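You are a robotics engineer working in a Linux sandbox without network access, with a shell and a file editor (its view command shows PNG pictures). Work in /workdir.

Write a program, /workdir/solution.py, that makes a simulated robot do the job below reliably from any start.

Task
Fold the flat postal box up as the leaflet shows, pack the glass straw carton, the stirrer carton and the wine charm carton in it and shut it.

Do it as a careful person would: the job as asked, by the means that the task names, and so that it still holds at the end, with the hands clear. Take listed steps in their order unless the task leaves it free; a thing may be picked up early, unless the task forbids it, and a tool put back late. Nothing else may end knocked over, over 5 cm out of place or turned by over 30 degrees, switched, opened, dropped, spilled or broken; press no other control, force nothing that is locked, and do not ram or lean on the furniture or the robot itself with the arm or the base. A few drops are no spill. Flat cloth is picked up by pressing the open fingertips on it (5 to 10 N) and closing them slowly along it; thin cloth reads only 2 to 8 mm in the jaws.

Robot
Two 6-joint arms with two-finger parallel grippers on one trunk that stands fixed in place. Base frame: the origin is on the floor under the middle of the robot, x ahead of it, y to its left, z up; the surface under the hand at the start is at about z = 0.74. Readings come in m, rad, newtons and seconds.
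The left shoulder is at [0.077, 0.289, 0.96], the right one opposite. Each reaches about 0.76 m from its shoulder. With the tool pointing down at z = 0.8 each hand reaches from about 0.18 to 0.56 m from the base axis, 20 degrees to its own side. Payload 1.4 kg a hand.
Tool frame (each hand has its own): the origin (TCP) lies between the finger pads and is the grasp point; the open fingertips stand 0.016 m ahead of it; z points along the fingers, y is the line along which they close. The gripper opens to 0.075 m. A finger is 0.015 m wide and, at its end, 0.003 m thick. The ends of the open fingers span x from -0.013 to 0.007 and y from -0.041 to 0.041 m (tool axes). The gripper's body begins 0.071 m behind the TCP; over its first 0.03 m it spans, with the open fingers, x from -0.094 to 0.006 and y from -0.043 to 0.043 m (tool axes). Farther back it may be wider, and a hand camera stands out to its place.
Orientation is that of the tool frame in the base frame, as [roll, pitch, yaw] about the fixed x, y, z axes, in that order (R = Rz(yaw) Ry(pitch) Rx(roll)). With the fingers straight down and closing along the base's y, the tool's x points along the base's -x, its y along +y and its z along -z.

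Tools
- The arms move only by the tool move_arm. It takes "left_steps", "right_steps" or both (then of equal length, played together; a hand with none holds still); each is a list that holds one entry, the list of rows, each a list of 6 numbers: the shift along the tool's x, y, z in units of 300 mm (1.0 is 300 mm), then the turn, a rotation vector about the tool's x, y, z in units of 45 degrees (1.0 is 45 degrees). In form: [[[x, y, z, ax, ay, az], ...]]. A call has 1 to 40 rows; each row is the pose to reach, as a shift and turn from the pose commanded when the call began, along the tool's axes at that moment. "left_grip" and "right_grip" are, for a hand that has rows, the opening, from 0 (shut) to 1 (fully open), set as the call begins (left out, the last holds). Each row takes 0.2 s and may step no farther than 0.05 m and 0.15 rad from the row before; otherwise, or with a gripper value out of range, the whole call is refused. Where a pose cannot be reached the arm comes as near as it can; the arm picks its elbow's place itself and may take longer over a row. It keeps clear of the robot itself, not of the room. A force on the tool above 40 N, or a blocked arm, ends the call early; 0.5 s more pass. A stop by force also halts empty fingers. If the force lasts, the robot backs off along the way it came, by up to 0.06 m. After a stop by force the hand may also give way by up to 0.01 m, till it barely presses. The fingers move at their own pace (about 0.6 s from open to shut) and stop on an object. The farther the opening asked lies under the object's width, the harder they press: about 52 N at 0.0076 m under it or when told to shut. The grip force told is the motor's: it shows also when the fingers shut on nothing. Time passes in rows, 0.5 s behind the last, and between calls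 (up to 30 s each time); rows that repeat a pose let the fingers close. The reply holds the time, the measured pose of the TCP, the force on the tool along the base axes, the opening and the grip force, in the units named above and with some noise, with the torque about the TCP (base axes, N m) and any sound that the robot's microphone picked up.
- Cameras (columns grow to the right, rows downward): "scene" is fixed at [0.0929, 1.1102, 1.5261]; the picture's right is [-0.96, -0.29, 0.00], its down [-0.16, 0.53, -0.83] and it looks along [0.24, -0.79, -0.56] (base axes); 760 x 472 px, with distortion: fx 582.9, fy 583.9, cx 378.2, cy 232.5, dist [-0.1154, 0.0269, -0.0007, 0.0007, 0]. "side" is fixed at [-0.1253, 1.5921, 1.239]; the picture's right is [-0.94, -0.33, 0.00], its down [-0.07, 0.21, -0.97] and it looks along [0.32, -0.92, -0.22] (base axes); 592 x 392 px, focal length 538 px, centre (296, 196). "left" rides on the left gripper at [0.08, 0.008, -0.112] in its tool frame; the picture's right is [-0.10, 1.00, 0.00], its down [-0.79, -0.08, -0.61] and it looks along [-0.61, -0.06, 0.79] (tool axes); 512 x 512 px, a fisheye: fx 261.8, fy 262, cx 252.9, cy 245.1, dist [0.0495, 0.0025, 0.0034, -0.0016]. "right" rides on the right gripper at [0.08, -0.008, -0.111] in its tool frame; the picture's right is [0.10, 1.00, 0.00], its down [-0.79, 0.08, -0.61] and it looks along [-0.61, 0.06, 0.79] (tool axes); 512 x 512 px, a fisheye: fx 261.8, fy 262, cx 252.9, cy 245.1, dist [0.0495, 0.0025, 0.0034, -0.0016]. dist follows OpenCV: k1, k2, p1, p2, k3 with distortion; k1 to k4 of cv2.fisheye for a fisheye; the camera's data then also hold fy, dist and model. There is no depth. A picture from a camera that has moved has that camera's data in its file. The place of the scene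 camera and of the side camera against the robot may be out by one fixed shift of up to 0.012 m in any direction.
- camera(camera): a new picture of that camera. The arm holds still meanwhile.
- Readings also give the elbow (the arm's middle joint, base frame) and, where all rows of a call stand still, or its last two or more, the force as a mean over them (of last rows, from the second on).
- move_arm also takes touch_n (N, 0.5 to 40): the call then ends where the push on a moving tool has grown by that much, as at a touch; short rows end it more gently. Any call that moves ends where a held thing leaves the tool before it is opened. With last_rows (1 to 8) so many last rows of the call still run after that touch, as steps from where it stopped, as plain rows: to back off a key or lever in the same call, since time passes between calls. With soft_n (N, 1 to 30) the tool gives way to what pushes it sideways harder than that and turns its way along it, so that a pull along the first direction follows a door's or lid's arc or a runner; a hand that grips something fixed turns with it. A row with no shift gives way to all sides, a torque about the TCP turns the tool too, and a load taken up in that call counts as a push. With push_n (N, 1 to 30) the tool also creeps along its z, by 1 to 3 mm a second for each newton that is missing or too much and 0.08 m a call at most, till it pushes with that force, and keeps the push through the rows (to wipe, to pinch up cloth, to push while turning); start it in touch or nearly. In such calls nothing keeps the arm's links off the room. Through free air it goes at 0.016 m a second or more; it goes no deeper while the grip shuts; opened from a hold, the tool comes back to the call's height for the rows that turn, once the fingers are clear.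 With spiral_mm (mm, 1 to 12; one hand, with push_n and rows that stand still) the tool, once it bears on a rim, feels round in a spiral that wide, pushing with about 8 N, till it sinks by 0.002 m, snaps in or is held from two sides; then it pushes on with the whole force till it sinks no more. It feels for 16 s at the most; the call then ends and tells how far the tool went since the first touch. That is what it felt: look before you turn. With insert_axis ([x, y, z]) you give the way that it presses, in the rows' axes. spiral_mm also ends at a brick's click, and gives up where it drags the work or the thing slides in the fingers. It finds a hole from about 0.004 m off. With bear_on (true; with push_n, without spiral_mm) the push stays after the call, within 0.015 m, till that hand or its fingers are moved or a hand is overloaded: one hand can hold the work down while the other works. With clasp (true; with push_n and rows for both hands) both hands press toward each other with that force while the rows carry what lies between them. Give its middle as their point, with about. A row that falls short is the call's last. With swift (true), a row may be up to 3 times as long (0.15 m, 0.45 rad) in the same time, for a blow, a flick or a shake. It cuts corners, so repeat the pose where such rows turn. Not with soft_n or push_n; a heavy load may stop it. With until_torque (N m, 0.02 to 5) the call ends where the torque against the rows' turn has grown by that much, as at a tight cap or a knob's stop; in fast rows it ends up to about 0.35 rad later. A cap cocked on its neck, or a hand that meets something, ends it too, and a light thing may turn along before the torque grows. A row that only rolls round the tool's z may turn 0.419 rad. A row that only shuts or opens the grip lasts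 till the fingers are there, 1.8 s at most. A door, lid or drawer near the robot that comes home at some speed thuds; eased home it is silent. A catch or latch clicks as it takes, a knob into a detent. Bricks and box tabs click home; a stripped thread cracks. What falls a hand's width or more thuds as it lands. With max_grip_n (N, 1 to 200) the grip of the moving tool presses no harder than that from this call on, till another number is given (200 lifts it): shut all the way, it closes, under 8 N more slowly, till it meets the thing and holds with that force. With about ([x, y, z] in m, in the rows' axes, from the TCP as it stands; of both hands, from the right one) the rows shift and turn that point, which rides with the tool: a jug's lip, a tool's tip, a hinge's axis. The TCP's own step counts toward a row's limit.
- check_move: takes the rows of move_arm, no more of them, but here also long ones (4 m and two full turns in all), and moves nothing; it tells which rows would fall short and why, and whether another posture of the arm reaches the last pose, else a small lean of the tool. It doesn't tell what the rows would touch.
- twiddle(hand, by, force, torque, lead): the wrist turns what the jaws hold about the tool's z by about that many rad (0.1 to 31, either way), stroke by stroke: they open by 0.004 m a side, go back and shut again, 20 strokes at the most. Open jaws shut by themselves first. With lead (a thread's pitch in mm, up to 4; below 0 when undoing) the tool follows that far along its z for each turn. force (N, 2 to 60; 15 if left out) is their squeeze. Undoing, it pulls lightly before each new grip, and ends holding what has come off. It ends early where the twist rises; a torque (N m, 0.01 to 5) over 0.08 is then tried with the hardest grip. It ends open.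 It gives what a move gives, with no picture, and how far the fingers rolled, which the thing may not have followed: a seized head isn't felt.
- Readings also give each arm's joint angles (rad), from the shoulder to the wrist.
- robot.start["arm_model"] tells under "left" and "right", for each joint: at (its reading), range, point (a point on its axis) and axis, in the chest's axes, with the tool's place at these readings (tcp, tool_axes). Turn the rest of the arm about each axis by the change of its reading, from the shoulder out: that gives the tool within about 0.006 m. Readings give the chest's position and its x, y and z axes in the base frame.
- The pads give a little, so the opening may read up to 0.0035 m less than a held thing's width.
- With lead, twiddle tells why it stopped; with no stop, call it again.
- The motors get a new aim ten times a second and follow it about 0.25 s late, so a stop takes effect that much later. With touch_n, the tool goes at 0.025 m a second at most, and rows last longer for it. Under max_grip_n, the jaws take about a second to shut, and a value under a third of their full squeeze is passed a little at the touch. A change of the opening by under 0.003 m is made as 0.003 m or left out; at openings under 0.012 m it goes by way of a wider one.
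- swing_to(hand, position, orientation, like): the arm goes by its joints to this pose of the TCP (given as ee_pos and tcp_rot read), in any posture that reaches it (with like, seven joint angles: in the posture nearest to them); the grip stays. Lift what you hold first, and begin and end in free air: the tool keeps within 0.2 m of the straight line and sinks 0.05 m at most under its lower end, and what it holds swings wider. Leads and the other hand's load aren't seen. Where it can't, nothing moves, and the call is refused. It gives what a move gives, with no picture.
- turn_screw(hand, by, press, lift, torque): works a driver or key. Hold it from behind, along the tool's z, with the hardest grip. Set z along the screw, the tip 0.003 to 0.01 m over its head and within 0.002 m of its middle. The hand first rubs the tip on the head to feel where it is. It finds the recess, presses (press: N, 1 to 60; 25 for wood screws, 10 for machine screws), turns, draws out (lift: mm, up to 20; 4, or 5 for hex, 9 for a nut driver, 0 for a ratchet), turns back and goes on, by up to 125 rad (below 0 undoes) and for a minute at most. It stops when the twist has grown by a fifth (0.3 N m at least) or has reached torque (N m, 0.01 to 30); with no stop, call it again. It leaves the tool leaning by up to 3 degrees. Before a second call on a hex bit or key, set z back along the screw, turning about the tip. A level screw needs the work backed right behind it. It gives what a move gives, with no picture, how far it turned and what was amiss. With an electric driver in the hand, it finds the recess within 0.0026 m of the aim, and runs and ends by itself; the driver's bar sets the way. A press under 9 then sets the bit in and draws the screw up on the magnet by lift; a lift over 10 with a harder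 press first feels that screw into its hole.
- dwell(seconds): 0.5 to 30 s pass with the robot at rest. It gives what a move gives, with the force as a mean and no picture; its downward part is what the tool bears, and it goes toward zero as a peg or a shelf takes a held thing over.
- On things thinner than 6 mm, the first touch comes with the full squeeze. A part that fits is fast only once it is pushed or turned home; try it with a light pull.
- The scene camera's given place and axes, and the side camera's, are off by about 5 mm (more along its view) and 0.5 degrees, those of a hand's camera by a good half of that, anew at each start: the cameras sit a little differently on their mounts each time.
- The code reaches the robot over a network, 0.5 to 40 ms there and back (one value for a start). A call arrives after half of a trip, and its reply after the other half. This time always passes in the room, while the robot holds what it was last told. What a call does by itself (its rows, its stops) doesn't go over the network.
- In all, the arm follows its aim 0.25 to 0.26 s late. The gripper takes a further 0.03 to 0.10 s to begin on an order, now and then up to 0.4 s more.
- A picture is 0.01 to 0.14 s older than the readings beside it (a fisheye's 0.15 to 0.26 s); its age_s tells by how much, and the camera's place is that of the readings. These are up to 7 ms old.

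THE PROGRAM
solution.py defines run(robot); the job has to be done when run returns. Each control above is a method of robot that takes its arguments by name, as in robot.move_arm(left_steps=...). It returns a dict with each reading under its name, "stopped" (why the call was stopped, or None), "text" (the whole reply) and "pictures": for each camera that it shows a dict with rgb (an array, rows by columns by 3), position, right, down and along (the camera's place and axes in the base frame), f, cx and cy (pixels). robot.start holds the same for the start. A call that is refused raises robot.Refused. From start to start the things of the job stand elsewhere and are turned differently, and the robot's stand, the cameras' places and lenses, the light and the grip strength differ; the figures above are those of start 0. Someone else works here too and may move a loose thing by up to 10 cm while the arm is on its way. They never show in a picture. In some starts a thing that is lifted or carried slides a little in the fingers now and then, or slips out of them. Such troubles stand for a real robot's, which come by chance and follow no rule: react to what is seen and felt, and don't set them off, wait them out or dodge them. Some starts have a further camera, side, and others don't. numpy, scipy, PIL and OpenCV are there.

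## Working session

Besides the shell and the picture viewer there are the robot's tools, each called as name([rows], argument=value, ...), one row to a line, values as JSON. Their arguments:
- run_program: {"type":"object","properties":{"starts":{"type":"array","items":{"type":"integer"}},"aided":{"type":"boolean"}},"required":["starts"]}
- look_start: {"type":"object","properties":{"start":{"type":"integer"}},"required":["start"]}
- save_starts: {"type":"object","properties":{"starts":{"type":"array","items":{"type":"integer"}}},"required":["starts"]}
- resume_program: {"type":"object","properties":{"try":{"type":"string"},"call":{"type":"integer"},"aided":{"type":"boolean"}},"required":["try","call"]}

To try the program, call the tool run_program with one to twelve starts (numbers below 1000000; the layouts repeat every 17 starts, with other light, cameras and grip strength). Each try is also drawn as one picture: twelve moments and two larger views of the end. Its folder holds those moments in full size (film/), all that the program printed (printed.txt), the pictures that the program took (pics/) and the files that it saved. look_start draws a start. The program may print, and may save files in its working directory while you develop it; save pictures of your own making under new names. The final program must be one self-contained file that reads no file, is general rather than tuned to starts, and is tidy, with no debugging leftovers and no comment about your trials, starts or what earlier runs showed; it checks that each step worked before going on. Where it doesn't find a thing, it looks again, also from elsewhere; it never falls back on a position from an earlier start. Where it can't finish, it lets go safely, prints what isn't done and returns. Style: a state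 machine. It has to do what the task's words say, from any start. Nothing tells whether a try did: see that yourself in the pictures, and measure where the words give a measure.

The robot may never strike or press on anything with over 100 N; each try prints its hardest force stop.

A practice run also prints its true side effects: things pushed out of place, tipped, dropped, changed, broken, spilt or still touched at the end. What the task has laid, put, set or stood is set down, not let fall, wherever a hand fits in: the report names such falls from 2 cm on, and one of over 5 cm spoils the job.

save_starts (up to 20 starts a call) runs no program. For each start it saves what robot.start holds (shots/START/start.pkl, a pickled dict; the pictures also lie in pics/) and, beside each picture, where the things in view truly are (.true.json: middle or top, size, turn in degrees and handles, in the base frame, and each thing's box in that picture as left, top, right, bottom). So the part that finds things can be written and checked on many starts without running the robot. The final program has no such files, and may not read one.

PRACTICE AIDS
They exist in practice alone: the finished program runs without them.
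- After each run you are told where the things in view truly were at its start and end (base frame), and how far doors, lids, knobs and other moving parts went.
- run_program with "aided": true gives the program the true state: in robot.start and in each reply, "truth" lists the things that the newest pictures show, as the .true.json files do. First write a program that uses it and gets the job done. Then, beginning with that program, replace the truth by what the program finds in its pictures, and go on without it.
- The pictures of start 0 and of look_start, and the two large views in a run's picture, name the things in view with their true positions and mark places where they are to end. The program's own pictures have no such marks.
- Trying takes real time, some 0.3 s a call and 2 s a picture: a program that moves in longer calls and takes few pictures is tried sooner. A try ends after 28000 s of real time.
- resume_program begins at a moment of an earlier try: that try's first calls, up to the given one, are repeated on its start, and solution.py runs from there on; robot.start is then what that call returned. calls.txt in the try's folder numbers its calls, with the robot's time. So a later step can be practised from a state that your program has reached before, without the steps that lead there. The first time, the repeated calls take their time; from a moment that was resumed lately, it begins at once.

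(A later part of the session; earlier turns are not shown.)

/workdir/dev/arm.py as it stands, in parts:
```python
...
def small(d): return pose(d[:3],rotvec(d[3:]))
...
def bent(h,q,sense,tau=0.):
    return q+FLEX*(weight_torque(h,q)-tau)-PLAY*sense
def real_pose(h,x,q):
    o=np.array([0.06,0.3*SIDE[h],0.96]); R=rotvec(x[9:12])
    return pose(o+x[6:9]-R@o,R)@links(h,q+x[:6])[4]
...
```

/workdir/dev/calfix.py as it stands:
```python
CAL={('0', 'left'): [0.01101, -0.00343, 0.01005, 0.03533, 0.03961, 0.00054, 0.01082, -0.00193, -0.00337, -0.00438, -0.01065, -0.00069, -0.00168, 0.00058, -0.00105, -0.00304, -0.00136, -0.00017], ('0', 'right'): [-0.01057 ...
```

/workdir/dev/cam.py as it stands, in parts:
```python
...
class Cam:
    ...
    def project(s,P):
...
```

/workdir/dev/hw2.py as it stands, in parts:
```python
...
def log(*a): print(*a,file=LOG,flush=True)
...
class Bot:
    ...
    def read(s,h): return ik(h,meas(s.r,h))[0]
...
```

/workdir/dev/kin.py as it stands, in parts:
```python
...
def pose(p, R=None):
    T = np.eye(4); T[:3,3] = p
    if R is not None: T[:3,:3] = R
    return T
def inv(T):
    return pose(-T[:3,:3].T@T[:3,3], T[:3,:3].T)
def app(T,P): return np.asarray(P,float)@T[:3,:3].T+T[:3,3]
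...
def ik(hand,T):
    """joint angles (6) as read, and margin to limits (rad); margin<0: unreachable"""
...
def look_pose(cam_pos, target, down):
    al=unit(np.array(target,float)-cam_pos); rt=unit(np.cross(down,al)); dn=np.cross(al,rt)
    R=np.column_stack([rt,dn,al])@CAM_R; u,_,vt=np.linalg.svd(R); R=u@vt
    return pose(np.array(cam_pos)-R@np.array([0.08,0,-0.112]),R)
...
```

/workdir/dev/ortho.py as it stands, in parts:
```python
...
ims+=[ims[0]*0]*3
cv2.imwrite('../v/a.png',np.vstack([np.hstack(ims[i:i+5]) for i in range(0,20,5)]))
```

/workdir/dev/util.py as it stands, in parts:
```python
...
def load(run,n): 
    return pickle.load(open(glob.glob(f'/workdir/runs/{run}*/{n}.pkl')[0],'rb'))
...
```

```bash
cd /workdir/dev; cat hw2.py model.py cam.py; cat e1.py; cat lg.sh mk.sh
```

```text
import pickle
LOG=open('log.txt','w') if 'NOLOG' not in globals() else None
def log(*a): print(*a,file=LOG,flush=True)
np.set_printoptions(precision=4,suppress=True,linewidth=200)
TIP=np.array([0,0,0.016]); TABLE=0.74; UP=np.array([0,0,1.])
def meas(r,h): return pose(r[h+'_ee_pos'],from_rpy(r[h+'_tcp_rot']))
class Way:
    """the tool's point `at` stands at p with the axes R and pushes with F"""
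    def __init__(s,p,R,F=(0,0,0),at=TIP):
        s.p,s.R,s.F,s.at=np.array(p,float),R,np.array(F,float),np.array(at,float)
    @property
    def T(s): return pose(s.p-s.R@s.at,s.R)
    def within(s,B): return Way(app(B,s.p),B[:3,:3]@s.R,B[:3,:3]@s.F,s.at)
    def shifted(s,d,F=(0,0,0)): return Way(s.p+d,s.R,F,s.at)
def between(a,b,step,ang):
    pa=app(a.T,b.at); w=logrot(b.R@a.R.T)
    n=int(np.ceil(max(1,np.linalg.norm(b.p-pa)/step,np.linalg.norm(b.T[:3,3]-a.T[:3,3])/0.03,np.linalg.norm(w)/ang,np.linalg.norm(b.F-a.F)/5)-1e-6))
    return [Way(pa+(b.p-pa)*t,rotvec(w*t)@a.R,a.F+(b.F-a.F)*t,b.at) for t in np.arange(1,n+1)/n]
class Halt(Exception): pass
class Bot:
    def __init__(s,robot,cal):
        s.robot=robot; s.r=robot.start; s.rec=[]; s.x={h:np.array(cal[h]) for h in SIDE}; s.truth=s.r.get('truth')
        s.cmd={h:meas(s.r,h) for h in SIDE}; s.sense={h:np.zeros(6) for h in SIDE}; s.tau={h:np.zeros(6) for h in SIDE}
        s.q={h:s.read(h) for h in SIDE}; s.way={h:Way(app(s.T(h),TIP),s.T(h)[:3,:3]) for h in SIDE}; s.grip={h:1. for h in SIDE}
    def read(s,h): return ik(h,meas(s.r,h))[0]
    def T(s,h): return real_pose(h,s.x[h],bent(h,s.read(h),s.sense[h],s.tau[h]))
    def at(s,h): return app(s.T(h),s.way[h].at)
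    def push(s,h):
        q=s.read(h); tau=STIFF*(ik(h,s.cmd[h])[0]-q-DRAG*s.sense[h]); J=jac(h,q); T=meas(s.r,h)
        Jp=J[:3]+np.cross(J[3:].T,T[:3,:3]@s.way[h].at).T; w=1/(STIFF*DRAG)
        return np.linalg.lstsq(Jp.T*w[:,None],tau*w,rcond=None)[0]
    def note(s,r,tag=''):
        s.r=r; s.truth=r.get('truth') or s.truth
        s.rec.append(dict(tag=tag,cmd=dict(s.cmd),q=dict(s.q),sense=dict(s.sense),r={k:v for k,v in r.items() if k!='pictures'}))
    def save(s): pickle.dump(s.rec,open('rec.pkl','wb'))
    def command(s,h,w):
        q=joints_for(h,s.x[h],w.T); tau=jac(h,q).T@np.r_[w.F,np.cross(w.R@w.at,w.F)]
        q=q-FLEX*(weight_torque(h,q)-tau)
        s.sense[h]=np.clip(s.sense[h]+(q-s.q[h])/0.002,-1,1); s.q[h]=q; s.tau[h]=tau; s.way[h]=w
        return links(h,q+(DRAG+PLAY)*s.sense[h]+tau/STIFF)[4]
    def swing(s,h,w):
        T=s.command(h,w); s.cmd[h]=T
        s.note(s.robot.swing_to(hand=h,position=list(T[:3,3]),orientation=list(rpy(T[:3,:3]))),'swing')
    def move(s,paths,grips={},step=0.025,ang=0.1,tag='',**kw):
        cmds={}
        for h,ws in paths.items():
            ws=[s.way[h]]+(ws if isinstance(ws,list) else [ws]); cmds[h]=[]; last=s.cmd[h]
            for w in [w for a,b in zip(ws,ws[1:]) for w in between(a,b,step,ang)]:
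                T=s.command(h,w); D=inv(last)@T; v=logrot(D[:3,:3]); n=int(max(np.linalg.norm(D[:3,3])/0.048,np.linalg.norm(v)/0.145))+1
                cmds[h]+=[last@pose(D[:3,3]*t,rotvec(v*t)) for t in np.arange(1,n+1)/n]; last=T
        n=max(map(len,cmds.values()))
        for i in range(0,n,40):
            a={}
            for h,c in cmds.items():
                c=(c+[c[-1]]*(n-len(c)))[i:i+40]; I=inv(s.cmd[h]); s.cmd[h]=c[-1]
                a[h+'_steps']=[[np.r_[D[:3,3]/0.3,logrot(D[:3,:3])/(np.pi/4)].tolist() for D in (I@T for T in c)]]
                if h in grips: a[h+'_grip']=s.grip[h]=grips[h]
            r=s.robot.move_arm(**a,**kw); s.note(r,tag)
            why=r['stopped'] or [f'{k}: {r[k]}' for k in r if 'reach' in k]
            if why: raise Halt(f'{tag} {why}')
    def let_go(s,h,opening=1.):
        r=s.robot.move_arm(**{h+'_steps':[[[0.]*6]*3],h+'_grip':opening}); s.note(r,'open'); s.grip[h]=opening
    def wait(s,t): s.note(s.robot.dwell(seconds=t),'dwell')
    def pic(s,c,name=None):
        r=s.robot.camera(camera=c); p=r['pictures'][c]; s.truth=r.get('truth')
        if name: pickle.dump(dict(p=p,truth=s.truth,r={k:v for k,v in s.r.items() if k!='pictures'},cmd=s.cmd,sense=s.sense,tau=s.tau,x=s.x),open(name+'.pkl','wb'))
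        return p
SHORT={'front wall':'F','wall top':'T','inner wall':'I','left side':'L','right side':'R','left front ear':'lf','right front ear':'rf','left back ear':'lb','right back ear':'rb','back wall':'B','lid':'D','left lid wing':'lw','right lid wing':'rw','lid flap':'P'}
def true_angles(truth): return {SHORT[t['name'][16:]]:t['now'] for t in truth or [] if 'now' in t and t['name'][16:] in SHORT}
def angles(truth):
    d=true_angles(truth); return ' '.join(f'{k}={d[k]:.0f}' for k in SHORT.values() if k in d and abs(d[k])>0.6)
def true_box(truth):
    T={t['name']:t for t in truth}; b=T['flat postal box']; P=[(0,0)];Q=[b['centre'][:2]]
    for n,p in {'left side':(0,0.1015),'right side':(0,-0.1015),'front wall':(-0.0766,0),'back wall':(0.0766,0)}.items():
        if 'flat postal box '+n in T: P.append(p);Q.append(T['flat postal box '+n]['pivot'][:2])
    P=np.array(P)@[1,1j];Q=np.array(Q)@[1,1j]; a=np.radians(b['yaw']+90)
    if len(P)>3: a=np.angle(((Q-Q.mean())*np.conj(P-P.mean())).sum())
    c=Q.mean()-np.exp(1j*a)*P.mean()
    return pose([c.real,c.imag,TABLE],rz(np.degrees(a)))
def report(b,B,tag,hs=('left',)):
    r=b.r; o=f'{tag} t={r["time"]:.0f}'; ii=lambda v:' '.join(f'{x:.0f}' for x in v)
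    for h in hs:
        o+=f' | {h[0]} ({ii(app(inv(B),b.at(h))*1e3)}) e({ii((b.at(h)-b.way[h].p)@B[:3,:3]*1e3)}) F({ii(b.push(h)@B[:3,:3])}) g{r[h+"_opening"]*1e3:.0f}'
    bx=[t for t in b.truth or [] if t['name']=='flat postal box']
    if bx: o+=f' | box {ii(app(inv(B),bx[0]["centre"])*1e3)} {(bx[0]["yaw"]+90-np.degrees(np.arctan2(B[1,0],B[0,0]))+180)%360-180:.0f} {bx[0].get("tilt")}'
    o+=' '+angles(b.truth)
    for k in r:
        if 'sound' in k or 'hear' in k: o+=f' {k}:{r[k]}'
    log(o)
def run(robot):
    p=np.array(robot.start['left_ee_pos']); st=globals().get('START') or min({'0':0.3169,'13':0.2718,'9':0.2532}.items(),key=lambda kv:abs(kv[1]-p[0]))[0]
    b=Bot(robot,{h:CAL[st,h] for h in SIDE})
    try: experiment(b)
    except Halt as e: log('HALT',e)
    finally: b.save()
# ---- the blank: u toward the lid, v to the left, w up; hinge lines at mid thickness
CARD=0.003
def _mirror(pts): return [(u,-v) for u,v in pts][::-1]
def _sym(half): return half+_mirror(half)
_ear=[(0.0732,0.1035),(0.132,0.1035),(0.132,0.1425),(0.112,0.1535),(0.0732,0.1535)]
_fear=[(-u,v) for u,v in _ear][::-1]
_side=[(-0.0732,0.1015),(0.0732,0.1015),(0.0732,0.1548),(-0.0732,0.1548)]
_wing=[(0.134,0.097),(0.266,0.097),(0.249,0.142),(0.187,0.142),(0.171,0.135),(0.156,0.125),(0.143,0.112)]
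# name: parent, hinge point, hinge axis, outline
PANELS={
 'floor':(None,None,None,_sym([(0.0766,0.1015),(-0.0766,0.1015)])),
 'L':('floor',(0,0.1015),(1,0),_side),'R':('floor',(0,-0.1015),(-1,0),_mirror(_side)),
 'lf':('L',(-0.0732,0),(0,1),_fear),'rf':('R',(-0.0732,0),(0,1),_mirror(_fear)),
 'lb':('L',(0.0732,0),(0,-1),_ear),'rb':('R',(0.0732,0),(0,-1),_mirror(_ear)),
 'F':('floor',(-0.0766,0),(0,1),_sym([(-0.0766,0.1025),(-0.1296,0.1025)])),
 'T':('F',(-0.1296,0),(0,1),_sym([(-0.1296,0.0985),(-0.1363,0.0985)])),
 'I':('T',(-0.1363,0),(0,1),_sym([(-0.1363,0.0985),(-0.188,0.0975),(-0.188,0.074),(-0.191,0.072),(-0.191,0.042),(-0.188,0.040)])),
 'B':('floor',(0.0766,0),(0,-1),_sym([(0.1297,0.1015),(0.0766,0.1015)])),
 'D':('B',(0.1297,0),(0,-1),_sym([(0.273,0.097),(0.1297,0.097)])),
 'lw':('D',(0,0.097),(1,0),_wing),'rw':('D',(0,-0.097),(-1,0),_mirror(_wing)),
 'P':('D',(0.273,0),(0,-1),_sym([(0.318,0.078),(0.273,0.090)])),
}
def panel_poses(ang):
    """box-frame pose of each panel's flat coordinates for hinge angles in degrees"""
    out={}
    for n,(parent,pt,ax,_) in PANELS.items():
        if parent is None: out[n]=np.eye(4); continue
        R=rotvec(np.array([*ax,0.])*np.radians(ang.get(n,0.))); p=np.array([*pt,CARD/2])
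        out[n]=out[parent]@pose(p-R@p,R)
    return out
import numpy as np, cv2
class Cam:
    def __init__(s,p):
        s.rgb=p.get('rgb'); s.pos=np.array(p['position'],float)
        R=np.array([p['right'],p['down'],p['along']],float); u,_,vt=np.linalg.svd(R); s.R=u@vt
        s.f=np.array([p['f'],p.get('fy',p['f'])]); s.c=np.array([p['cx'],p['cy']])
        s.model=p.get('model','pinhole'); s.dist=np.array(p.get('dist',[0]*5),float)
    def project(s,P):
        X=(np.asarray(P,float)-s.pos)@s.R.T
        k=s.dist
        if s.model=='fisheye':
            r=np.hypot(X[...,0],X[...,1])+1e-12; t=np.arctan2(r,X[...,2]); t2=t*t
            xy=X[...,:2]*(t*(1+t2*(k[0]+t2*(k[1]+t2*(k[2]+t2*k[3]))))/r)[...,None]
        else:
            z=np.maximum(X[...,2],1e-3); x=np.clip(X[...,0]/z,-1.5,1.5); y=np.clip(X[...,1]/z,-1.5,1.5); r2=x*x+y*y
            g=1+r2*(k[0]+r2*(k[1]+r2*k[4]))
            xy=np.stack([x*g+2*k[2]*x*y+k[3]*(r2+2*x*x),y*g+k[2]*(r2+2*y*y)+2*k[3]*x*y],-1)
        return xy*s.f+s.c
    def rays(s,uv):
        uv=np.asarray(uv,float); xy=(uv-s.c)/s.f; k=s.dist
        if s.model=='fisheye':
            td=np.linalg.norm(xy,axis=-1)+1e-12; t=td.copy()
            for _ in range(10):
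                t2=t*t; t=td/(1+t2*(k[0]+t2*(k[1]+t2*(k[2]+t2*k[3]))))
            d=np.concatenate([xy*(np.sin(t)/td)[...,None],np.cos(t)[...,None]],-1)
        else:
            x0,y0=xy[...,0],xy[...,1]; x,y=x0,y0
            for _ in range(10):
                r2=x*x+y*y; g=1+r2*(k[0]+r2*(k[1]+r2*k[4]))
                x,y=(x0-2*k[2]*x*y-k[3]*(r2+2*x*x))/g,(y0-k[2]*(r2+2*y*y)-2*k[3]*x*y)/g
            d=np.stack([x,y,np.ones_like(x)],-1); d/=np.linalg.norm(d,axis=-1,keepdims=True)
        return d@s.R
    def on_plane(s,uv,z):
        d=s.rays(uv); return s.pos+d*((z-s.pos[2])/d[...,2])[...,None]
START='0'
def experiment(b):
    B=true_box(b.truth); W=lambda *a,**k:Way(*a,**k).within(B)
    b.swing('left',W([0,-0.1,0.1],DOWN)); b.swing('left',W([0,0.175,0.09],rx(-30)@DOWN))
    Rs=rx(-30)@DOWN
    b.move({'left':W([0,0.175,0.07],Rs)},{'left':0},max_grip_n=200)
    Rh=rz(52)@ry(-35)@DOWN; hold=W([-0.01,-0.04,0.001],Rh,at=[0.005,0,0.016])
    b.swing('right',hold.shifted(UP*0.07))
    b.move({'left':[W([0,0.17,0.002],Rs),W([0,0.149,0.002],Rs)],'right':[hold.shifted(UP*0.01),hold,hold.shifted(0,-UP*16+B[:3,1]*2)]},step=0.01); report(b,B,'under',SIDE)
    def sw(a,r=0.041):
        d=np.array([0,np.cos(np.radians(a)),np.sin(np.radians(a))]); n=np.array([0,-d[2],d[1]])
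        return W(np.array([0,0.1015,0.0015])+d*r-n*0.004,rx(-30+min(a,90)/3)@DOWN,n*min(a/10,4))
    for a in (30,50,70):
        b.move({'left':[sw(a-10),sw(a)]},step=0.005); report(b,B,f'sw{a}')
    for a,t in ((110,0),(110,10),(110,0),(130,0),(150,0),(170,0),(180,0),(180,10)):
        b.move({'left':[sw(x) for x in range(70,a+1,10)]},step=0.008); report(b,B,f'sw{a} {b.r["left_contact_force"]}')
        if t: b.wait(t); report(b,B,f'held{t} {b.r["left_contact_force"]}')
        b.move({'left':[sw(x) for x in range(a-10,29,-10)]},step=0.008); report(b,B,'back')
        b.wait(5); log(angles(b.truth))
    b.wait(30); log(angles(b.truth))
#!/bin/sh
cat $(ls -d /workdir/runs/* | sort | tail -1)/log.txt
#!/bin/sh
cd /workdir/dev; cat kin.py arm.py calfix.py model.py hw2.py "$@" > ../solution.py
```

View /workdir/start0/pics/000_scene.png

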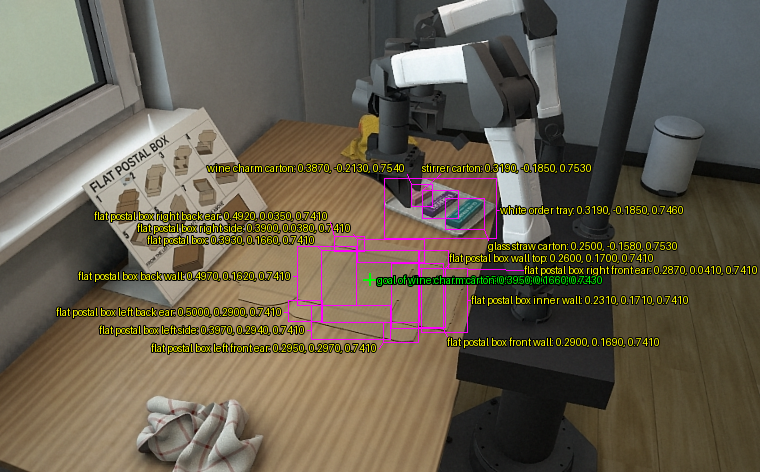

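```bash
cd /workdir/dev; cat fit.py util.py show.py cal6.py; ls ../v ../runs | head -80
```

```text
from scipy.ndimage import gaussian_filter1d
# ---- straight pieces of the flat blank that show in a picture
def flat_lines():
    half=[(-0.188,0),(-0.188,0.040),(-0.191,0.042),(-0.191,0.072),(-0.188,0.074),(-0.188,0.0975),(-0.1363,0.0985),None,
          (-0.132,0.1035),(-0.132,0.1425),(-0.112,0.1535),(-0.0732,0.1535),(-0.0732,0.1548),(0.0732,0.1548),(0.0732,0.1535),(0.112,0.1535),(0.132,0.1425),(0.132,0.108),None,
          (0.143,0.112),(0.156,0.125),(0.171,0.135),(0.187,0.142),(0.249,0.142),(0.266,0.097),None,(0.273,0.090),(0.318,0.078),(0.318,0)]
    L=[(a,b,0) for a,b in zip(half,half[1:]) if a and b and np.hypot(a[0]-b[0],a[1]-b[1])>0.01]
    L+=[((u,0),(u,v),1) for u,v in ((-0.0766,0.034),(0.0766,0.098),(0.1297,0.095),(0.273,0.088),(-0.133,0.096))]
    L+=[((-0.07,0.1015),(0.07,0.1015),1),((0.138,0.097),(0.264,0.097),1),((-0.0732,0.106),(-0.0732,0.15),1),((0.0732,0.106),(0.0732,0.15),1)]
    L+=[((b[0],-b[1]),(a[0],-a[1]),k) for a,b,k in L]
    A=[];Bb=[];K=[]
    for a,b,k in L:
        a,b=np.array(a),np.array(b); n=max(1,int(round(np.linalg.norm(b-a)/0.016)))
        for i in range(n): A.append(a+(b-a)*(i+0.1)/n); Bb.append(a+(b-a)*(i+0.9)/n); K.append(k)
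    return np.array(A),np.array(Bb),np.array(K)
FA,FB,FK=flat_lines()
def features(rgb):
    im=rgb.astype(np.float32)+3; L=np.log(im); lum=np.log(im.mean(2))
    s=cv2.GaussianBlur(L,(0,0),1.0); rg=s[...,0]-s[...,1]; gb=s[...,1]-s[...,2]
    ok=((s[...,0]-s[...,2]>0.25)&(rg>0.06)&(rg<0.5)&(gb<0.75)&(s.mean(2)>np.log(45))).astype(np.uint8)
    ok=cv2.morphologyEx(ok,cv2.MORPH_CLOSE,np.ones((5,5),np.uint8)); ok=cv2.erode(ok,np.ones((5,5),np.uint8))
    return np.dstack([lum,L[...,0]-L[...,1],L[...,1]-L[...,2],ok.astype(np.float32)])
def profiles(feat,pa,pb,R,step=0.5):
    t=pb-pa; n=np.stack([t[:,1],-t[:,0]],-1); n/=np.linalg.norm(n,axis=1,keepdims=True)+1e-9
    off=np.arange(-R,R+1e-6,step); s=np.linspace(0,1,7)
    uv=(pa[:,None,None]+t[:,None,None]*s[None,:,None,None]+n[:,None,None]*off[None,None,:,None]).astype(np.float32)
    uv=uv.reshape(-1,len(off),2)
    p=cv2.remap(feat,uv[...,0],uv[...,1],cv2.INTER_LINEAR).reshape(len(pa),7,len(off),4)
    return p.mean(1),n,off
def flat_response(cam,feat,B,R):
    out=np.stack([-(FB-FA)[:,1],(FB-FA)[:,0]],-1); out/=np.linalg.norm(out,axis=1,keepdims=True)
    c=app(inv(B),cam.pos); facing=((c[:2]-FA)*out).sum(1)>0
    w=np.where((FK==0)&facing,CARD/2,CARD)
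    a,b=np.c_[FA,w],np.c_[FB,w]; mid=(a+b)/2
    pa,pb=cam.project(app(B,a)),cam.project(app(B,b))
    p,n,off=profiles(feat,pa,pb,R)
    px=((cam.project(app(B,mid+np.c_[out,0*w]*0.001))-cam.project(app(B,mid)))*n).sum(1)
    ok=p[...,3]>0.99
    step=gaussian_filter1d(p[...,1],2.4,axis=1,order=1)*2.4*2.5*np.sign(px)[:,None]
    r=np.tanh(step/0.05)
    for lo,hi,s in ((0,0.6,2.4),(0.6,1.1,3.6),(1.1,2,6),(2,99,10)):
        m=(FK==1)&(np.abs(px)>=lo)&(np.abs(px)<hi)
        if m.any(): r[m]=np.tanh(gaussian_filter1d(p[m,:,0],s,axis=1,order=2,truncate=5)*s*s/0.04)
    return mid,n,off,np.where(ok,r,0),ok,px
def moved(B,d,about):
    R=rotvec(d[3:6]); return pose(about+d[:3]-R@about,R)@B
def climb(J,off,resp,sigma,rng,rounds=5,n=500):
    """the change of the parameters under which the pieces, moved by J, meet the most response"""
    idx=np.arange(len(J)); mean=np.zeros(len(sigma)); Lc=np.diag(sigma); st=off[1]-off[0]
    for k in range(rounds):
        d=mean+rng.standard_normal((n,len(sigma)))@Lc.T; d[0]=mean
        spread=np.sqrt(np.median(((J@Lc)**2).sum(1))); blur=max(0.5,0.22*spread)
        r=gaussian_filter1d(np.maximum(resp,0)**2,blur/st,axis=1,mode='constant')*np.sqrt(1+(blur/1.5)**2)
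        i=np.clip(np.rint((d@J.T-off[0])/st).astype(int),0,len(off)-1)
        sc=r[idx,i].sum(1)-0.5*((d/sigma)**2).sum(1)
        top=d[np.argsort(-sc)[:n//16]]; mean=top[:n//40].mean(0)
        Lc=np.linalg.cholesky(0.8*np.cov(top.T)+0.08*Lc@Lc.T)
    return mean
def peaks(off,resp,centre,win):
    g=resp*np.exp(-0.5*((off[None]-centre[:,None])/win)**2); i=np.clip(g.argmax(1),1,len(off)-2); k=np.arange(len(i))
    for _ in range(4): i=np.clip(i+np.argmax(np.stack([resp[k,i-1],resp[k,i]+1e-9,resp[k,i+1]]),0)-1,1,len(off)-2)
    a,b,c=resp[k,i-1],resp[k,i],resp[k,i+1]
    return off[i]+np.clip(0.5*(a-c)/np.minimum(a-2*b+c,-1e-6),-1,1)*(off[1]-off[0]),b
def fit_flat(cam,B,sigma,about,seed=0):
    feat=features(cam.rgb); rng=np.random.default_rng(seed); sigma=np.array(sigma); B0=B
    def lin(B,R):
        mid,n,off,resp,ok,px=flat_response(cam,feat,B,R); p0=cam.project(app(B,mid))
        J=np.stack([((cam.project(app(moved(B,e*1e-4,about),mid))-p0)*n).sum(1)/1e-4 for e in np.eye(6)],1)
        return J,off,resp,ok,px
    for R,sc in ((45,1),(20,0.35),(10,0.12)):
        J,off,resp,ok,px=lin(B,R); m=ok.any(1)
        B=moved(B,climb(J[m],off,resp[m],sigma*sc,rng),about)
    for win in (3,2,1.5,1.5):
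        J,off,resp,ok,px=lin(B,16); e,s=peaks(off,resp,np.zeros(len(J)),win); seen=ok[:,len(off)//2]
        d=np.zeros(6)
        for _ in range(4):
            w=seen*np.clip(s,0,1)**2/(1+((e-J@d)/0.8)**2)**2/0.5**2
            H=J.T@(J*w[:,None])+np.diag(1/sigma**2); d=np.linalg.solve(H,J.T@(w*e))
        B=moved(B,d,about)
    good=seen&(s>0.25)&(np.abs(e-J@d)<1.5)
    return B,H,good.sum(),seen.sum(),np.where(good,(e-J@d)/px,np.nan)
import pickle,json,glob
import numpy as np,cv2
from kin import *
from cam import *
exec(open('/workdir/dev/model.py').read())
np.set_printoptions(precision=3,suppress=True,linewidth=170)
def start(s):
    d=pickle.load(open(f'/workdir/shots/{s}/start.pkl','rb')); T={}
    for f in glob.glob(f'/workdir/shots/{s}/pics/*.true.json'):
        for t in json.load(open(f))['things']: T[t['name']]=t
    return d,T
def box_of(T):
    b=T['flat postal box']; P=[];Q=[]
    ref={'left side':(0,0.1015),'right side':(0,-0.1015),'front wall':(-0.0766,0),'back wall':(0.0766,0),'wall top':(-0.1296,0),'lid':(0.1297,0),'left front ear':(-0.0732,0.1288),'right front ear':(-0.0732,-0.1288),'left back ear':(0.0732,0.1288),'right back ear':(0.0732,-0.1288),'inner wall':(-0.1363,0)}
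    for n,p in ref.items():
        t=T.get('flat postal box '+n)
        if t and abs(t['pivot'][2]-0.7415)<0.0012: P.append(p);Q.append(t['pivot'][:2])
    P.append((0,0));Q.append(b['centre'][:2]); P=np.array(P)@[1,1j];Q=np.array(Q)@[1,1j]
    r=((Q-Q.mean())*np.conj(P-P.mean())).sum(); a=np.angle(r) if len(P)>2 else np.radians(b['yaw']+90); c=Q.mean()-np.exp(1j*a)*P.mean()
    return pose([c.real,c.imag,0.74],rz(np.degrees(a)))
exec(open('/workdir/dev/fit.py').read())
def load(run,n): 
    return pickle.load(open(glob.glob(f'/workdir/runs/{run}*/{n}.pkl')[0],'rb'))
def draw(cam,B,ang={},im=None,col=(0,255,0)):
    im=cam.rgb[...,::-1].copy() if im is None else im
    for n,T in panel_poses(ang).items():
        P=np.array(PANELS[n][3]); P=np.concatenate([np.linspace(a,b,6) for a,b in zip(P,np.roll(P,-1,0))])
        uv=cam.project(app(B@T,np.c_[P,np.full(len(P),CARD/2)])); cv2.polylines(im,[np.int32(np.clip(uv,-2000,2000)*16)],True,col,1,cv2.LINE_AA,4)
    return im
import sys,glob,pickle,cv2,numpy as np
# show.py run name[:x0,y0,x1,y1] ... -> v/a.png
run=sorted(glob.glob('/workdir/runs/*'))[-1] if sys.argv[1]=='-' else glob.glob(f'/workdir/runs/{int(sys.argv[1]):03d}_*')[0]
H=int(sys.argv[2]); cols=int(sys.argv[3]); ims=[]
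for a in sys.argv[4:]:
    n,_,c=a.partition(':')
    if n.startswith('film'):
        im=cv2.imread(sorted(glob.glob(f'{run}/film/*'))[int(n[4:])])
    else: im=pickle.load(open(f'{run}/{n}.pkl','rb'))['p']['rgb'][...,::-1]
    if c: x0,y0,x1,y1=map(int,c.split(',')); im=im[y0:y1,x0:x1]
    im=cv2.resize(np.ascontiguousarray(im),(int(im.shape[1]*H/im.shape[0]),H),interpolation=cv2.INTER_CUBIC)
    cv2.putText(im,n,(4,16),0,0.55,(0,255,255),2); ims.append(im)
rows=[np.hstack(ims[i:i+cols]) for i in range(0,len(ims),cols)]; W=max(r.shape[1] for r in rows)
cv2.imwrite('/workdir/v/a.png',np.vstack([np.pad(r,((0,0),(0,W-r.shape[1]),(0,0))) for r in rows]))
from cal3 import *
exec(open('arm.py').read())
def calib(O):
    x=ARM_MEAN.copy()
    for it in range(5):
        A=[np.diag(1/ARM_SIGMA)];Y=[(ARM_MEAN-x)/ARM_SIGMA];RR=[]
        for o in O:
            c=np.array(o['cam']['position']); q=bent(o['h'],o['q'],np.tanh(o['lag']/0.003))
            def f(x):
                E=real_pose(o['h'],x,q)@small(x[12:])@inv(o['Tt']); return np.r_[app(E,c)-c,logrot(E[:3,:3])]
            r=f(x); J=np.stack([(f(x+e*1e-5)-r)/1e-5 for e in np.eye(18)],1)
            W=np.linalg.cholesky(np.linalg.inv(np.linalg.inv(o['H'])*4+np.diag([0.0004**2]*3+[0.0005**2]*3))).T
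            A.append(W@J);Y.append(-W@r); RR.append(r[:3]+np.cross(r[3:],o['Tm'][:3,3]-c))
        x=x+np.linalg.lstsq(np.vstack(A),np.concatenate(Y),rcond=None)[0]
    return x,np.array(RR)
def tips(rgb,guess):
    g=np.log(rgb.astype(np.float32).mean(2)+3); out=[]
    for u,v in guess:
        w=cv2.getRectSubPix(g,(41,41),(float(round(u)),float(round(v)+8))); w=cv2.resize(np.exp(w),None,fx=5,fy=5,interpolation=cv2.INTER_CUBIC)
        lo,hi=np.percentile(w,5),np.percentile(w[:80],50)
        if hi<2*lo: return None
        n,lab=cv2.connectedComponents(np.uint8(w<(lo+hi)/2)); k=np.bincount(lab[-1][lab[-1]>0],minlength=1).argmax()
        ys,xs=np.nonzero(lab==k)
        if k==0 or ys.min()==0: return None
        top=np.sort(ys)[:150].mean(); m=np.abs(ys-top-8)<8
        out.append([(xs[m].mean()-102)/5+round(u),(top-102)/5+round(v)+8])
    return np.array(out)
CAL={}
for run in ('010_start0','010_start13','010_start9'):
    for h in SIDE:
        O=[o for o in out if o['run']==run and o['h']==h and o['g']>70 and o['i']<26]
        x,RR=calib(O); CAL[run[9:],h]=x
        uv=[]
        for o in O:
            p=load(run,f"{h}{o['i']:02d}")['p']; cam=Cam(p); t=tips(p['rgb'],cam.project(app(o['Tm'],[[0.006,-0.039,0.016],[0.006,0.039,0.016]])))
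            if t is not None: uv.append(t)
        m=np.median(uv,0); M=small(x[12:])@inv(o['Tm']); d=cam.rays(m)@M[:3,:3].T; c=app(M,cam.pos); P=c+d*((0.016-c[2])/d[:,2])[:,None]
        print(run,h,RR.std(0)*1e3,'mount',x[12:]*1e3,len(uv),np.median(np.abs(uv-m),0).ravel(),'tips',P[:,:2].ravel()*1e3)
open('calfix.py','w').write('CAL='+repr({k:np.round(v,5).tolist() for k,v in CAL.items()})+'\n')
../runs:
002_start0
003_start0
004_start0
005_start0
006_start0
007_start0
008_start0
009_start0
010_start0
010_start13
010_start9
011_start0
012_start0
013_start0
014_start0
015_start0
016_start0
017_start0

../v:
a.png
all0.png
all1.png
b.png
box.png
leaf.png
left.png
ortho.png
```

View /workdir/v/leaf.png

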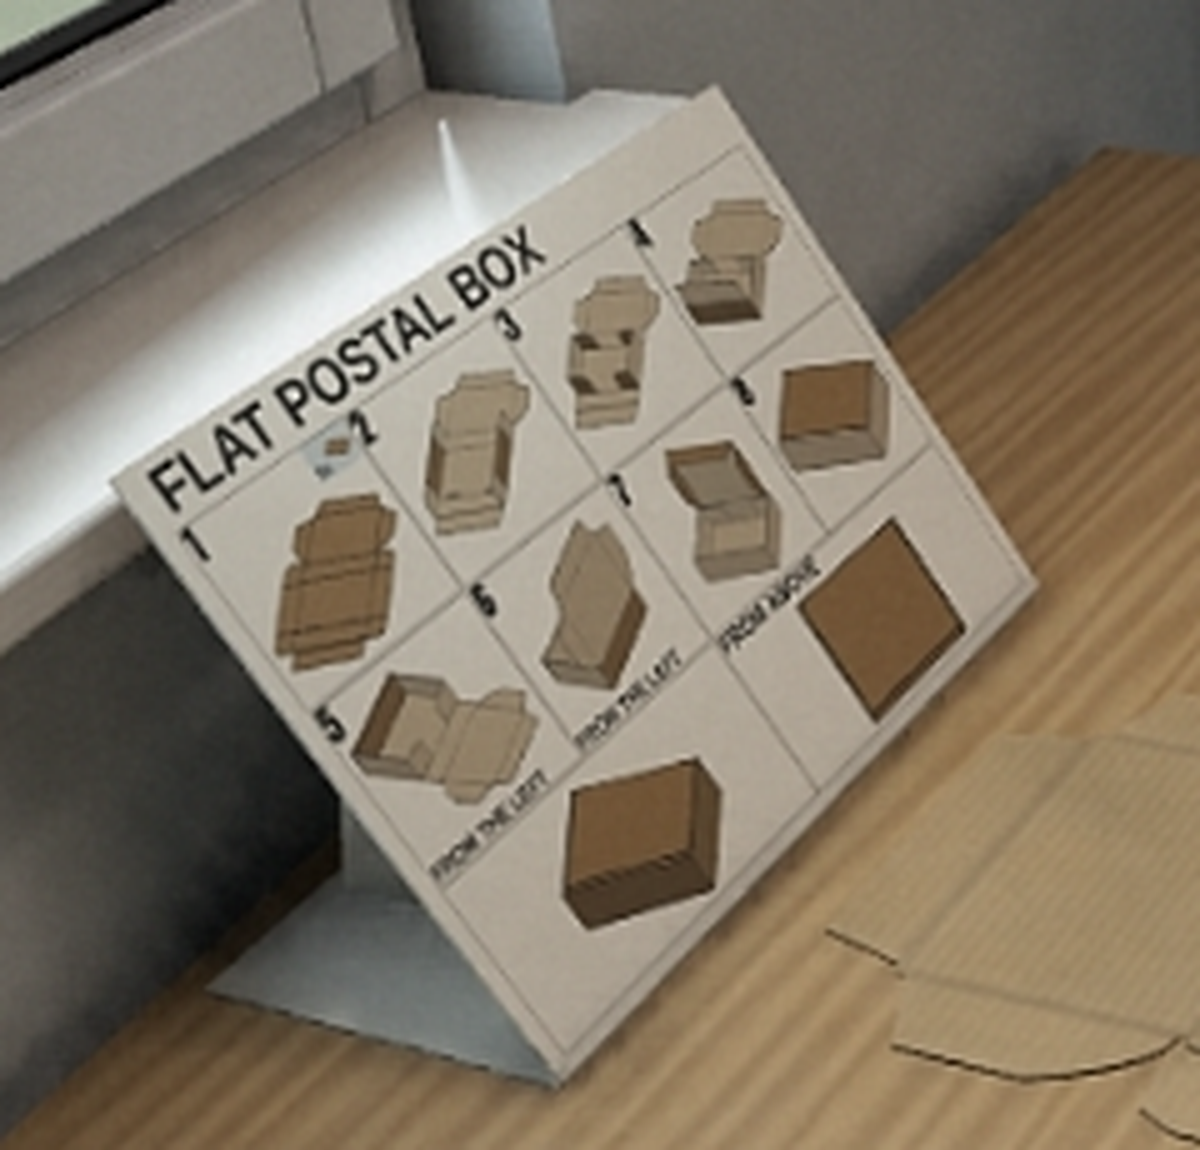

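```bash
cd /workdir; python3 - <<'E'
import json,glob
d=json.load(open('shots/0/pics/000_scene.true.json')) if glob.glob('shots/0/pics/000_scene.true.json') else None
for t in d['things']: print({k:v for k,v in t.items() if k!='box'})
E
```

```text
{'name': 'flat postal box', 'centre': [0.393, 0.166, 0.741], 'size': [0.203, 0.153, 0.003], 'yaw': -92.0, 'tilt': 0, 'foot_top_z': [0.74, 0.743]}
{'name': 'glass straw carton', 'centre': [0.25, -0.158, 0.753], 'size': [0.125, 0.04, 0.019], 'yaw': 71.0, 'tilt': 0, 'foot_top_z': [0.744, 0.763]}
{'name': 'flat postal box inside', 'top': [0.395, 0.166, 0.743], 'size': [0.176, 0.116], 'yaw': -92.0}
{'name': 'stirrer carton', 'centre': [0.319, -0.185, 0.753], 'size': [0.115, 0.034, 0.018], 'yaw': 68.0, 'tilt': 0, 'foot_top_z': [0.744, 0.762]}
{'name': 'wine charm carton', 'centre': [0.387, -0.213, 0.754], 'size': [0.075, 0.045, 0.02], 'yaw': 65.0, 'tilt': 0, 'foot_top_z': [0.744, 0.764]}
{'name': 'white order tray', 'centre': [0.319, -0.185, 0.746], 'size': [0.18, 0.24, 0.012], 'yaw': 68.0, 'tilt': 0, 'foot_top_z': [0.74, 0.752]}
{'name': 'flat postal box front wall', 'centre': [0.29, 0.169, 0.741], 'moves': 'turns', 'axis': [0.03, 1.0, 0.0], 'pivot': [0.317, 0.168, 0.741], 'now': -0.0, 'shut_open': [90.0, 0.0]}
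{'name': 'flat postal box wall top', 'centre': [0.26, 0.17, 0.741], 'moves': 'turns', 'axis': [0.03, 1.0, 0.0], 'pivot': [0.264, 0.17, 0.741], 'now': -0.0, 'shut_open': [90.0, 0.0]}
{'name': 'flat postal box right front ear', 'centre': [0.287, 0.041, 0.741], 'handles': [[0.265, 0.046, 0.741]], 'moves': 'turns', 'axis': [0.03, 1.0, 0.0], 'pivot': [0.316, 0.039, 0.741], 'now': -0.0, 'shut_open': [90.0, 0.0]}
{'name': 'flat postal box inner wall', 'centre': [0.231, 0.171, 0.741], 'handles': [[0.213, 0.171, 0.741]], 'moves': 'turns', 'axis': [0.03, 1.0, 0.0], 'pivot': [0.257, 0.17, 0.741], 'now': 0.0, 'shut_open': [90.0, 0.0]}
{'name': 'flat postal box right side', 'centre': [0.39, 0.038, 0.741], 'moves': 'turns', 'axis': [-1.0, 0.03, 0.0], 'pivot': [0.39, 0.064, 0.741], 'now': 0.0, 'shut_open': [90.0, 0.0]}
{'name': 'flat postal box left front ear', 'centre': [0.295, 0.297, 0.741], 'handles': [[0.272, 0.287, 0.741]], 'moves': 'turns', 'axis': [0.03, 1.0, 0.0], 'pivot': [0.324, 0.297, 0.741], 'now': -0.0, 'shut_open': [90.0, 0.0]}
{'name': 'flat postal box back wall', 'centre': [0.497, 0.162, 0.741], 'moves': 'turns', 'axis': [-0.03, -1.0, 0.0], 'pivot': [0.47, 0.163, 0.741], 'now': -0.0, 'shut_open': [90.0, 0.0]}
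{'name': 'flat postal box left side', 'centre': [0.397, 0.294, 0.741], 'moves': 'turns', 'axis': [1.0, -0.03, 0.0], 'pivot': [0.397, 0.267, 0.741], 'now': 0.0, 'shut_open': [90.0, 0.0]}
{'name': 'flat postal box right back ear', 'centre': [0.492, 0.035, 0.741], 'handles': [[0.515, 0.038, 0.741]], 'moves': 'turns', 'axis': [-0.03, -1.0, 0.0], 'pivot': [0.463, 0.035, 0.741], 'now': 0.0, 'shut_open': [90.0, 0.0]}
{'name': 'flat postal box left back ear', 'centre': [0.5, 0.29, 0.741], 'handles': [[0.522, 0.279, 0.741]], 'moves': 'turns', 'axis': [-0.03, -1.0, 0.0], 'pivot': [0.471, 0.292, 0.741], 'now': 0.0, 'shut_open': [90.0, 0.0]}
```

```bash
cd /workdir/dev; ls ../runs/016_start0 ../runs/016_start0/film ../runs/017_start0; python3 show.py 16 400 2 film3:230,20,590,380 film6:230,20,590,380 film9:230,20,590,380 film11:230,20,590,380
```

```text
../runs/016_start0:
calls.txt
film
film.png
log.txt
pics
printed.txt
rec.pkl
solution.py

../runs/016_start0/film:
00_0s.png
01_20s.png
02_37s.png
03_63s.png
04_84s.png
05_101s.png
06_123s.png
07_149s.png
08_176s.png
09_220s.png
10_261s.png
11_296s.png

../runs/017_start0:
calls.txt
film
film.png
log.txt
printed.txt
rec.pkl
solution.py
```

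View /workdir/v/a.png

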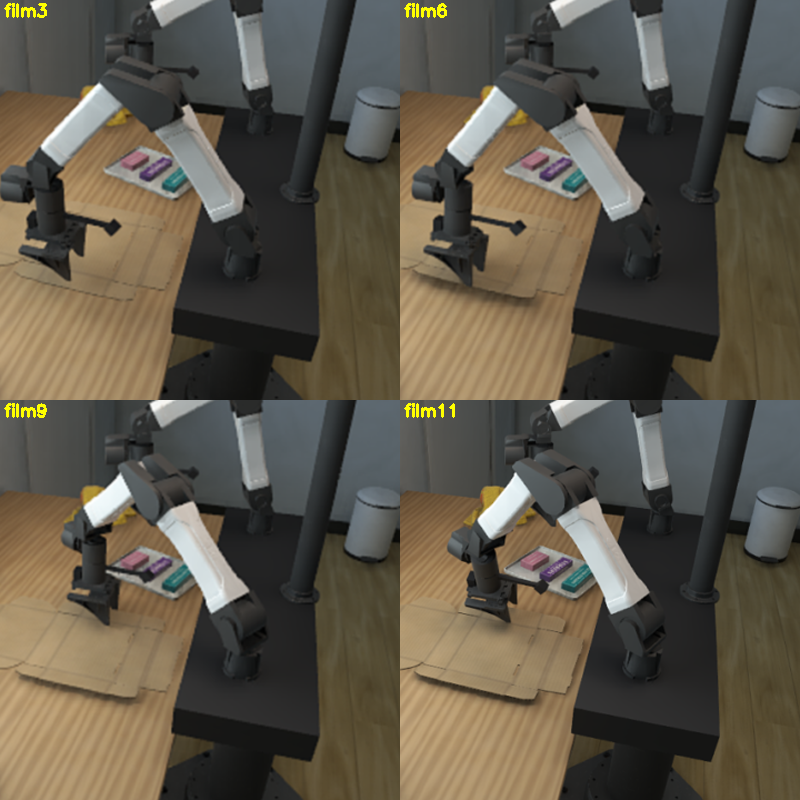

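```bash
cd /workdir/runs; for d in 002* 003* 004* 005* 006* 007*; do echo $d $(ls $d | grep pkl | tr '\n' ' '); done
```

```text
002_start0
003_start0 closed.pkl g0_-45.pkl g0_-90.pkl g0_0.pkl g0_45.pkl g0_90.pkl g1_-45.pkl g1_-90.pkl g1_0.pkl g1_45.pkl g1_90.pkl leaf0.2.pkl leaf0.28.pkl
004_start0 rec.pkl
005_start0 p0.pkl p1.pkl pa130.pkl pa20.pkl pa60.pkl rec.pkl s0.pkl s1.pkl
006_start0 back.pkl back20.pkl closed0.pkl closed10.pkl pad+.pkl rec.pkl spat.pkl
007_start0 closed5.pkl closed5fast.pkl pad12.pkl padfast.pkl rec.pkl
```

```bash
cd /workdir/dev; python3 show.py 3 400 3 g1_0 g1_45 g1_90 g0_0 g0_-45 g0_-90
```

```text
Traceback (most recent call last):
  File "/workdir/dev/show.py", line 9, in <module>
    else: im=pickle.load(open(f'{run}/{n}.pkl','rb'))['p']['rgb'][...,::-1]
             ~~~~~~~~~~~~~~~~~~~~~~~~~~~~~~~~~~~~~~~~^^^^^
KeyError: 'p'
```

View /workdir/v/a.png

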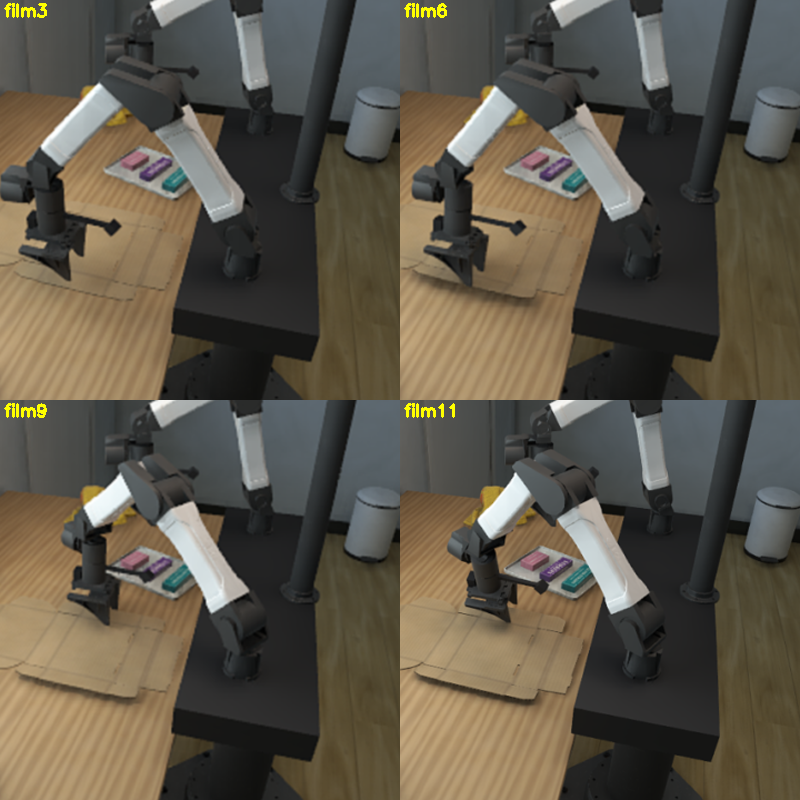

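```bash
cd /workdir/dev; python3 - <<'E'
import pickle
d=pickle.load(open('../runs/003_start0/g1_0.pkl','rb')); print(type(d), list(d.keys()))
E
sed -i "s/else: im=pickle.load(open(f'{run}\/{n}.pkl','rb'))\['p'\]\['rgb'\]\[...,::-1\]/else: d=pickle.load(open(f'{run}\/{n}.pkl','rb')); im=(d['p'] if 'p' in d else d if 'rgb' in d else list(d['pictures'].values())[0])['rgb'][...,::-1]/" show.py;  python3 show.py 3 400 3 g1_0 g1_45 g1_90 g0_0 g0_-45 g0_-90
```

```text
<class 'dict'> ['position', 'right', 'down', 'along', 'f', 'cx', 'cy', 'fy', 'dist', 'model', 'age_s', 'rgb']
```

View /workdir/v/a.png

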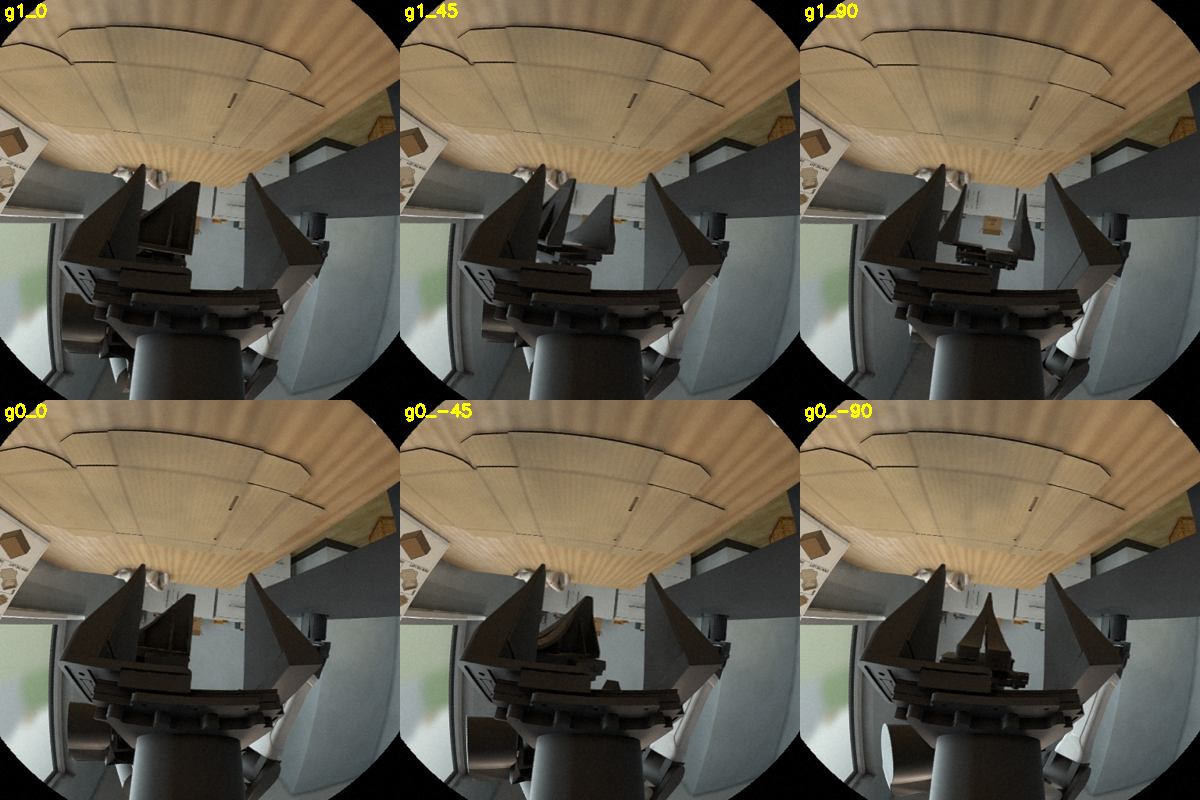

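```bash
cd /workdir/dev; sed -n '/def run/,$p' ../runs/003_start0/solution.py | head -40; head -30 ../runs/003_start0/printed.txt
```

```text
def run(robot):
    def sw(h,T):
        try:
            r=robot.swing_to(hand=h,position=list(T[:3,3]),orientation=list(rpy(T[:3,:3])))
            log('want',T[:3,3].round(4),rpy(T[:3,:3]).round(3),'got',r[h+'_ee_pos'],r[h+'_tcp_rot']); return r
        except robot.Refused as e: log('refused',e)
    def pic(c,name):
        r=robot.camera(camera=c); p=r['pictures'][c]
        import pickle; pickle.dump(p,open(name+'.pkl','wb'))
        log(name,[t['name'][-12:] for t in r['truth']])
    for y in (0.28,0.2):
        sw('left',look_pose(np.array([0.56,y,0.92]),[0.86,y-(0.0 if y>0.25 else 0.1),0.86],[0,0,1]))
        pic('left',f'leaf{y}')
    sw('left',pose([0.45,0.17,0.86],DOWN))
    sw('right',look_pose(np.array([0.36,-0.12,0.9]),[0.36,0.1,0.86],[0,0,1]))
    for g in (1,0):
      for a in (0,45,90,-45,-90):
        r=sw('left',pose([0.36,0.14,0.88],rz(a)@DOWN))
        r=robot.move_arm(left_steps=[[[0]*6]*2],left_grip=g)
        log(meas(r,'left').tolist())
        pic('right',f'g{g}_{a}')
    pic('left','closed')
```

```bash
cd /workdir/dev; cat > t1.py <<'E'
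from util import *
exec(open('arm.py').read()); exec(open('calfix.py').read())
L=[np.array(eval(l)) for l in open('../runs/003_start0/log.txt') if l.startswith('[[')]
names=[f'g{g}_{a}' for g in (1,0) for a in (0,45,90,-45,-90)]
ims=[]
for n,plane,off in (('g1_0','xz',0.04),('g1_90','yz',0.006),('g0_-90','yz',-0.044),('g0_90','yz',0.006)):
    Tm=L[names.index(n)]; x=np.array(CAL['0','left']); q=ik('left',Tm)[0]; T=real_pose('left',x,bent('left',q,0))
    p=load('003',n); cam=Cam(p)
    Tr=look_pose(np.array([0.36,-0.12,0.9]),[0.36,0.1,0.86],[0,0,1])
    # tool pose from camera pose
    Rc=cam.R.T; A=np.array([[0.10,0.995,0],[-0.787,0.079,-0.611],[-0.608,0.061,0.791]]); u,_,vt=np.linalg.svd(Rc@A); Rt=u@vt; Tt=pose(cam.pos-Rt@[0.08,-0.008,-0.111],Rt)
    xr=np.array(CAL['0','right']); E=real_pose('right',xr,bent('right',ik('right',Tt)[0],0))@small(xr[12:])@inv(Tt)
    cam.pos=app(E,cam.pos); cam.R=cam.R@E[:3,:3].T
    a,z=np.meshgrid(np.arange(-0.11,0.11,0.0005),np.arange(-0.13,0.03,0.0005))
    sg=np.sign(app(inv(T),cam.pos)[1])
    P=np.stack([a,0*a+off*sg,z],-1) if plane=='xz' else np.stack([0*a+off,a,z],-1)
    uv=cam.project(app(T,P)).astype(np.float32); im=cv2.remap(p['rgb'][...,::-1],uv[...,0],uv[...,1],cv2.INTER_CUBIC)
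    im=np.uint8(255*(im/255.)**0.55)
    for k in range(0,440,40): cv2.line(im,(k+20,0),(k+20,320),(0,255,0) if k==200 else (255,200,0),1)
    for k in range(20,320,40): cv2.line(im,(0,k),(440,k),(0,255,0) if k==260 else (255,200,0),1)
    ims.append(im)
cv2.imwrite('../v/a.png',np.vstack([np.hstack(ims[:2]),np.hstack(ims[2:])]))
E
python3 t1.py
```

```text
(no output)
```

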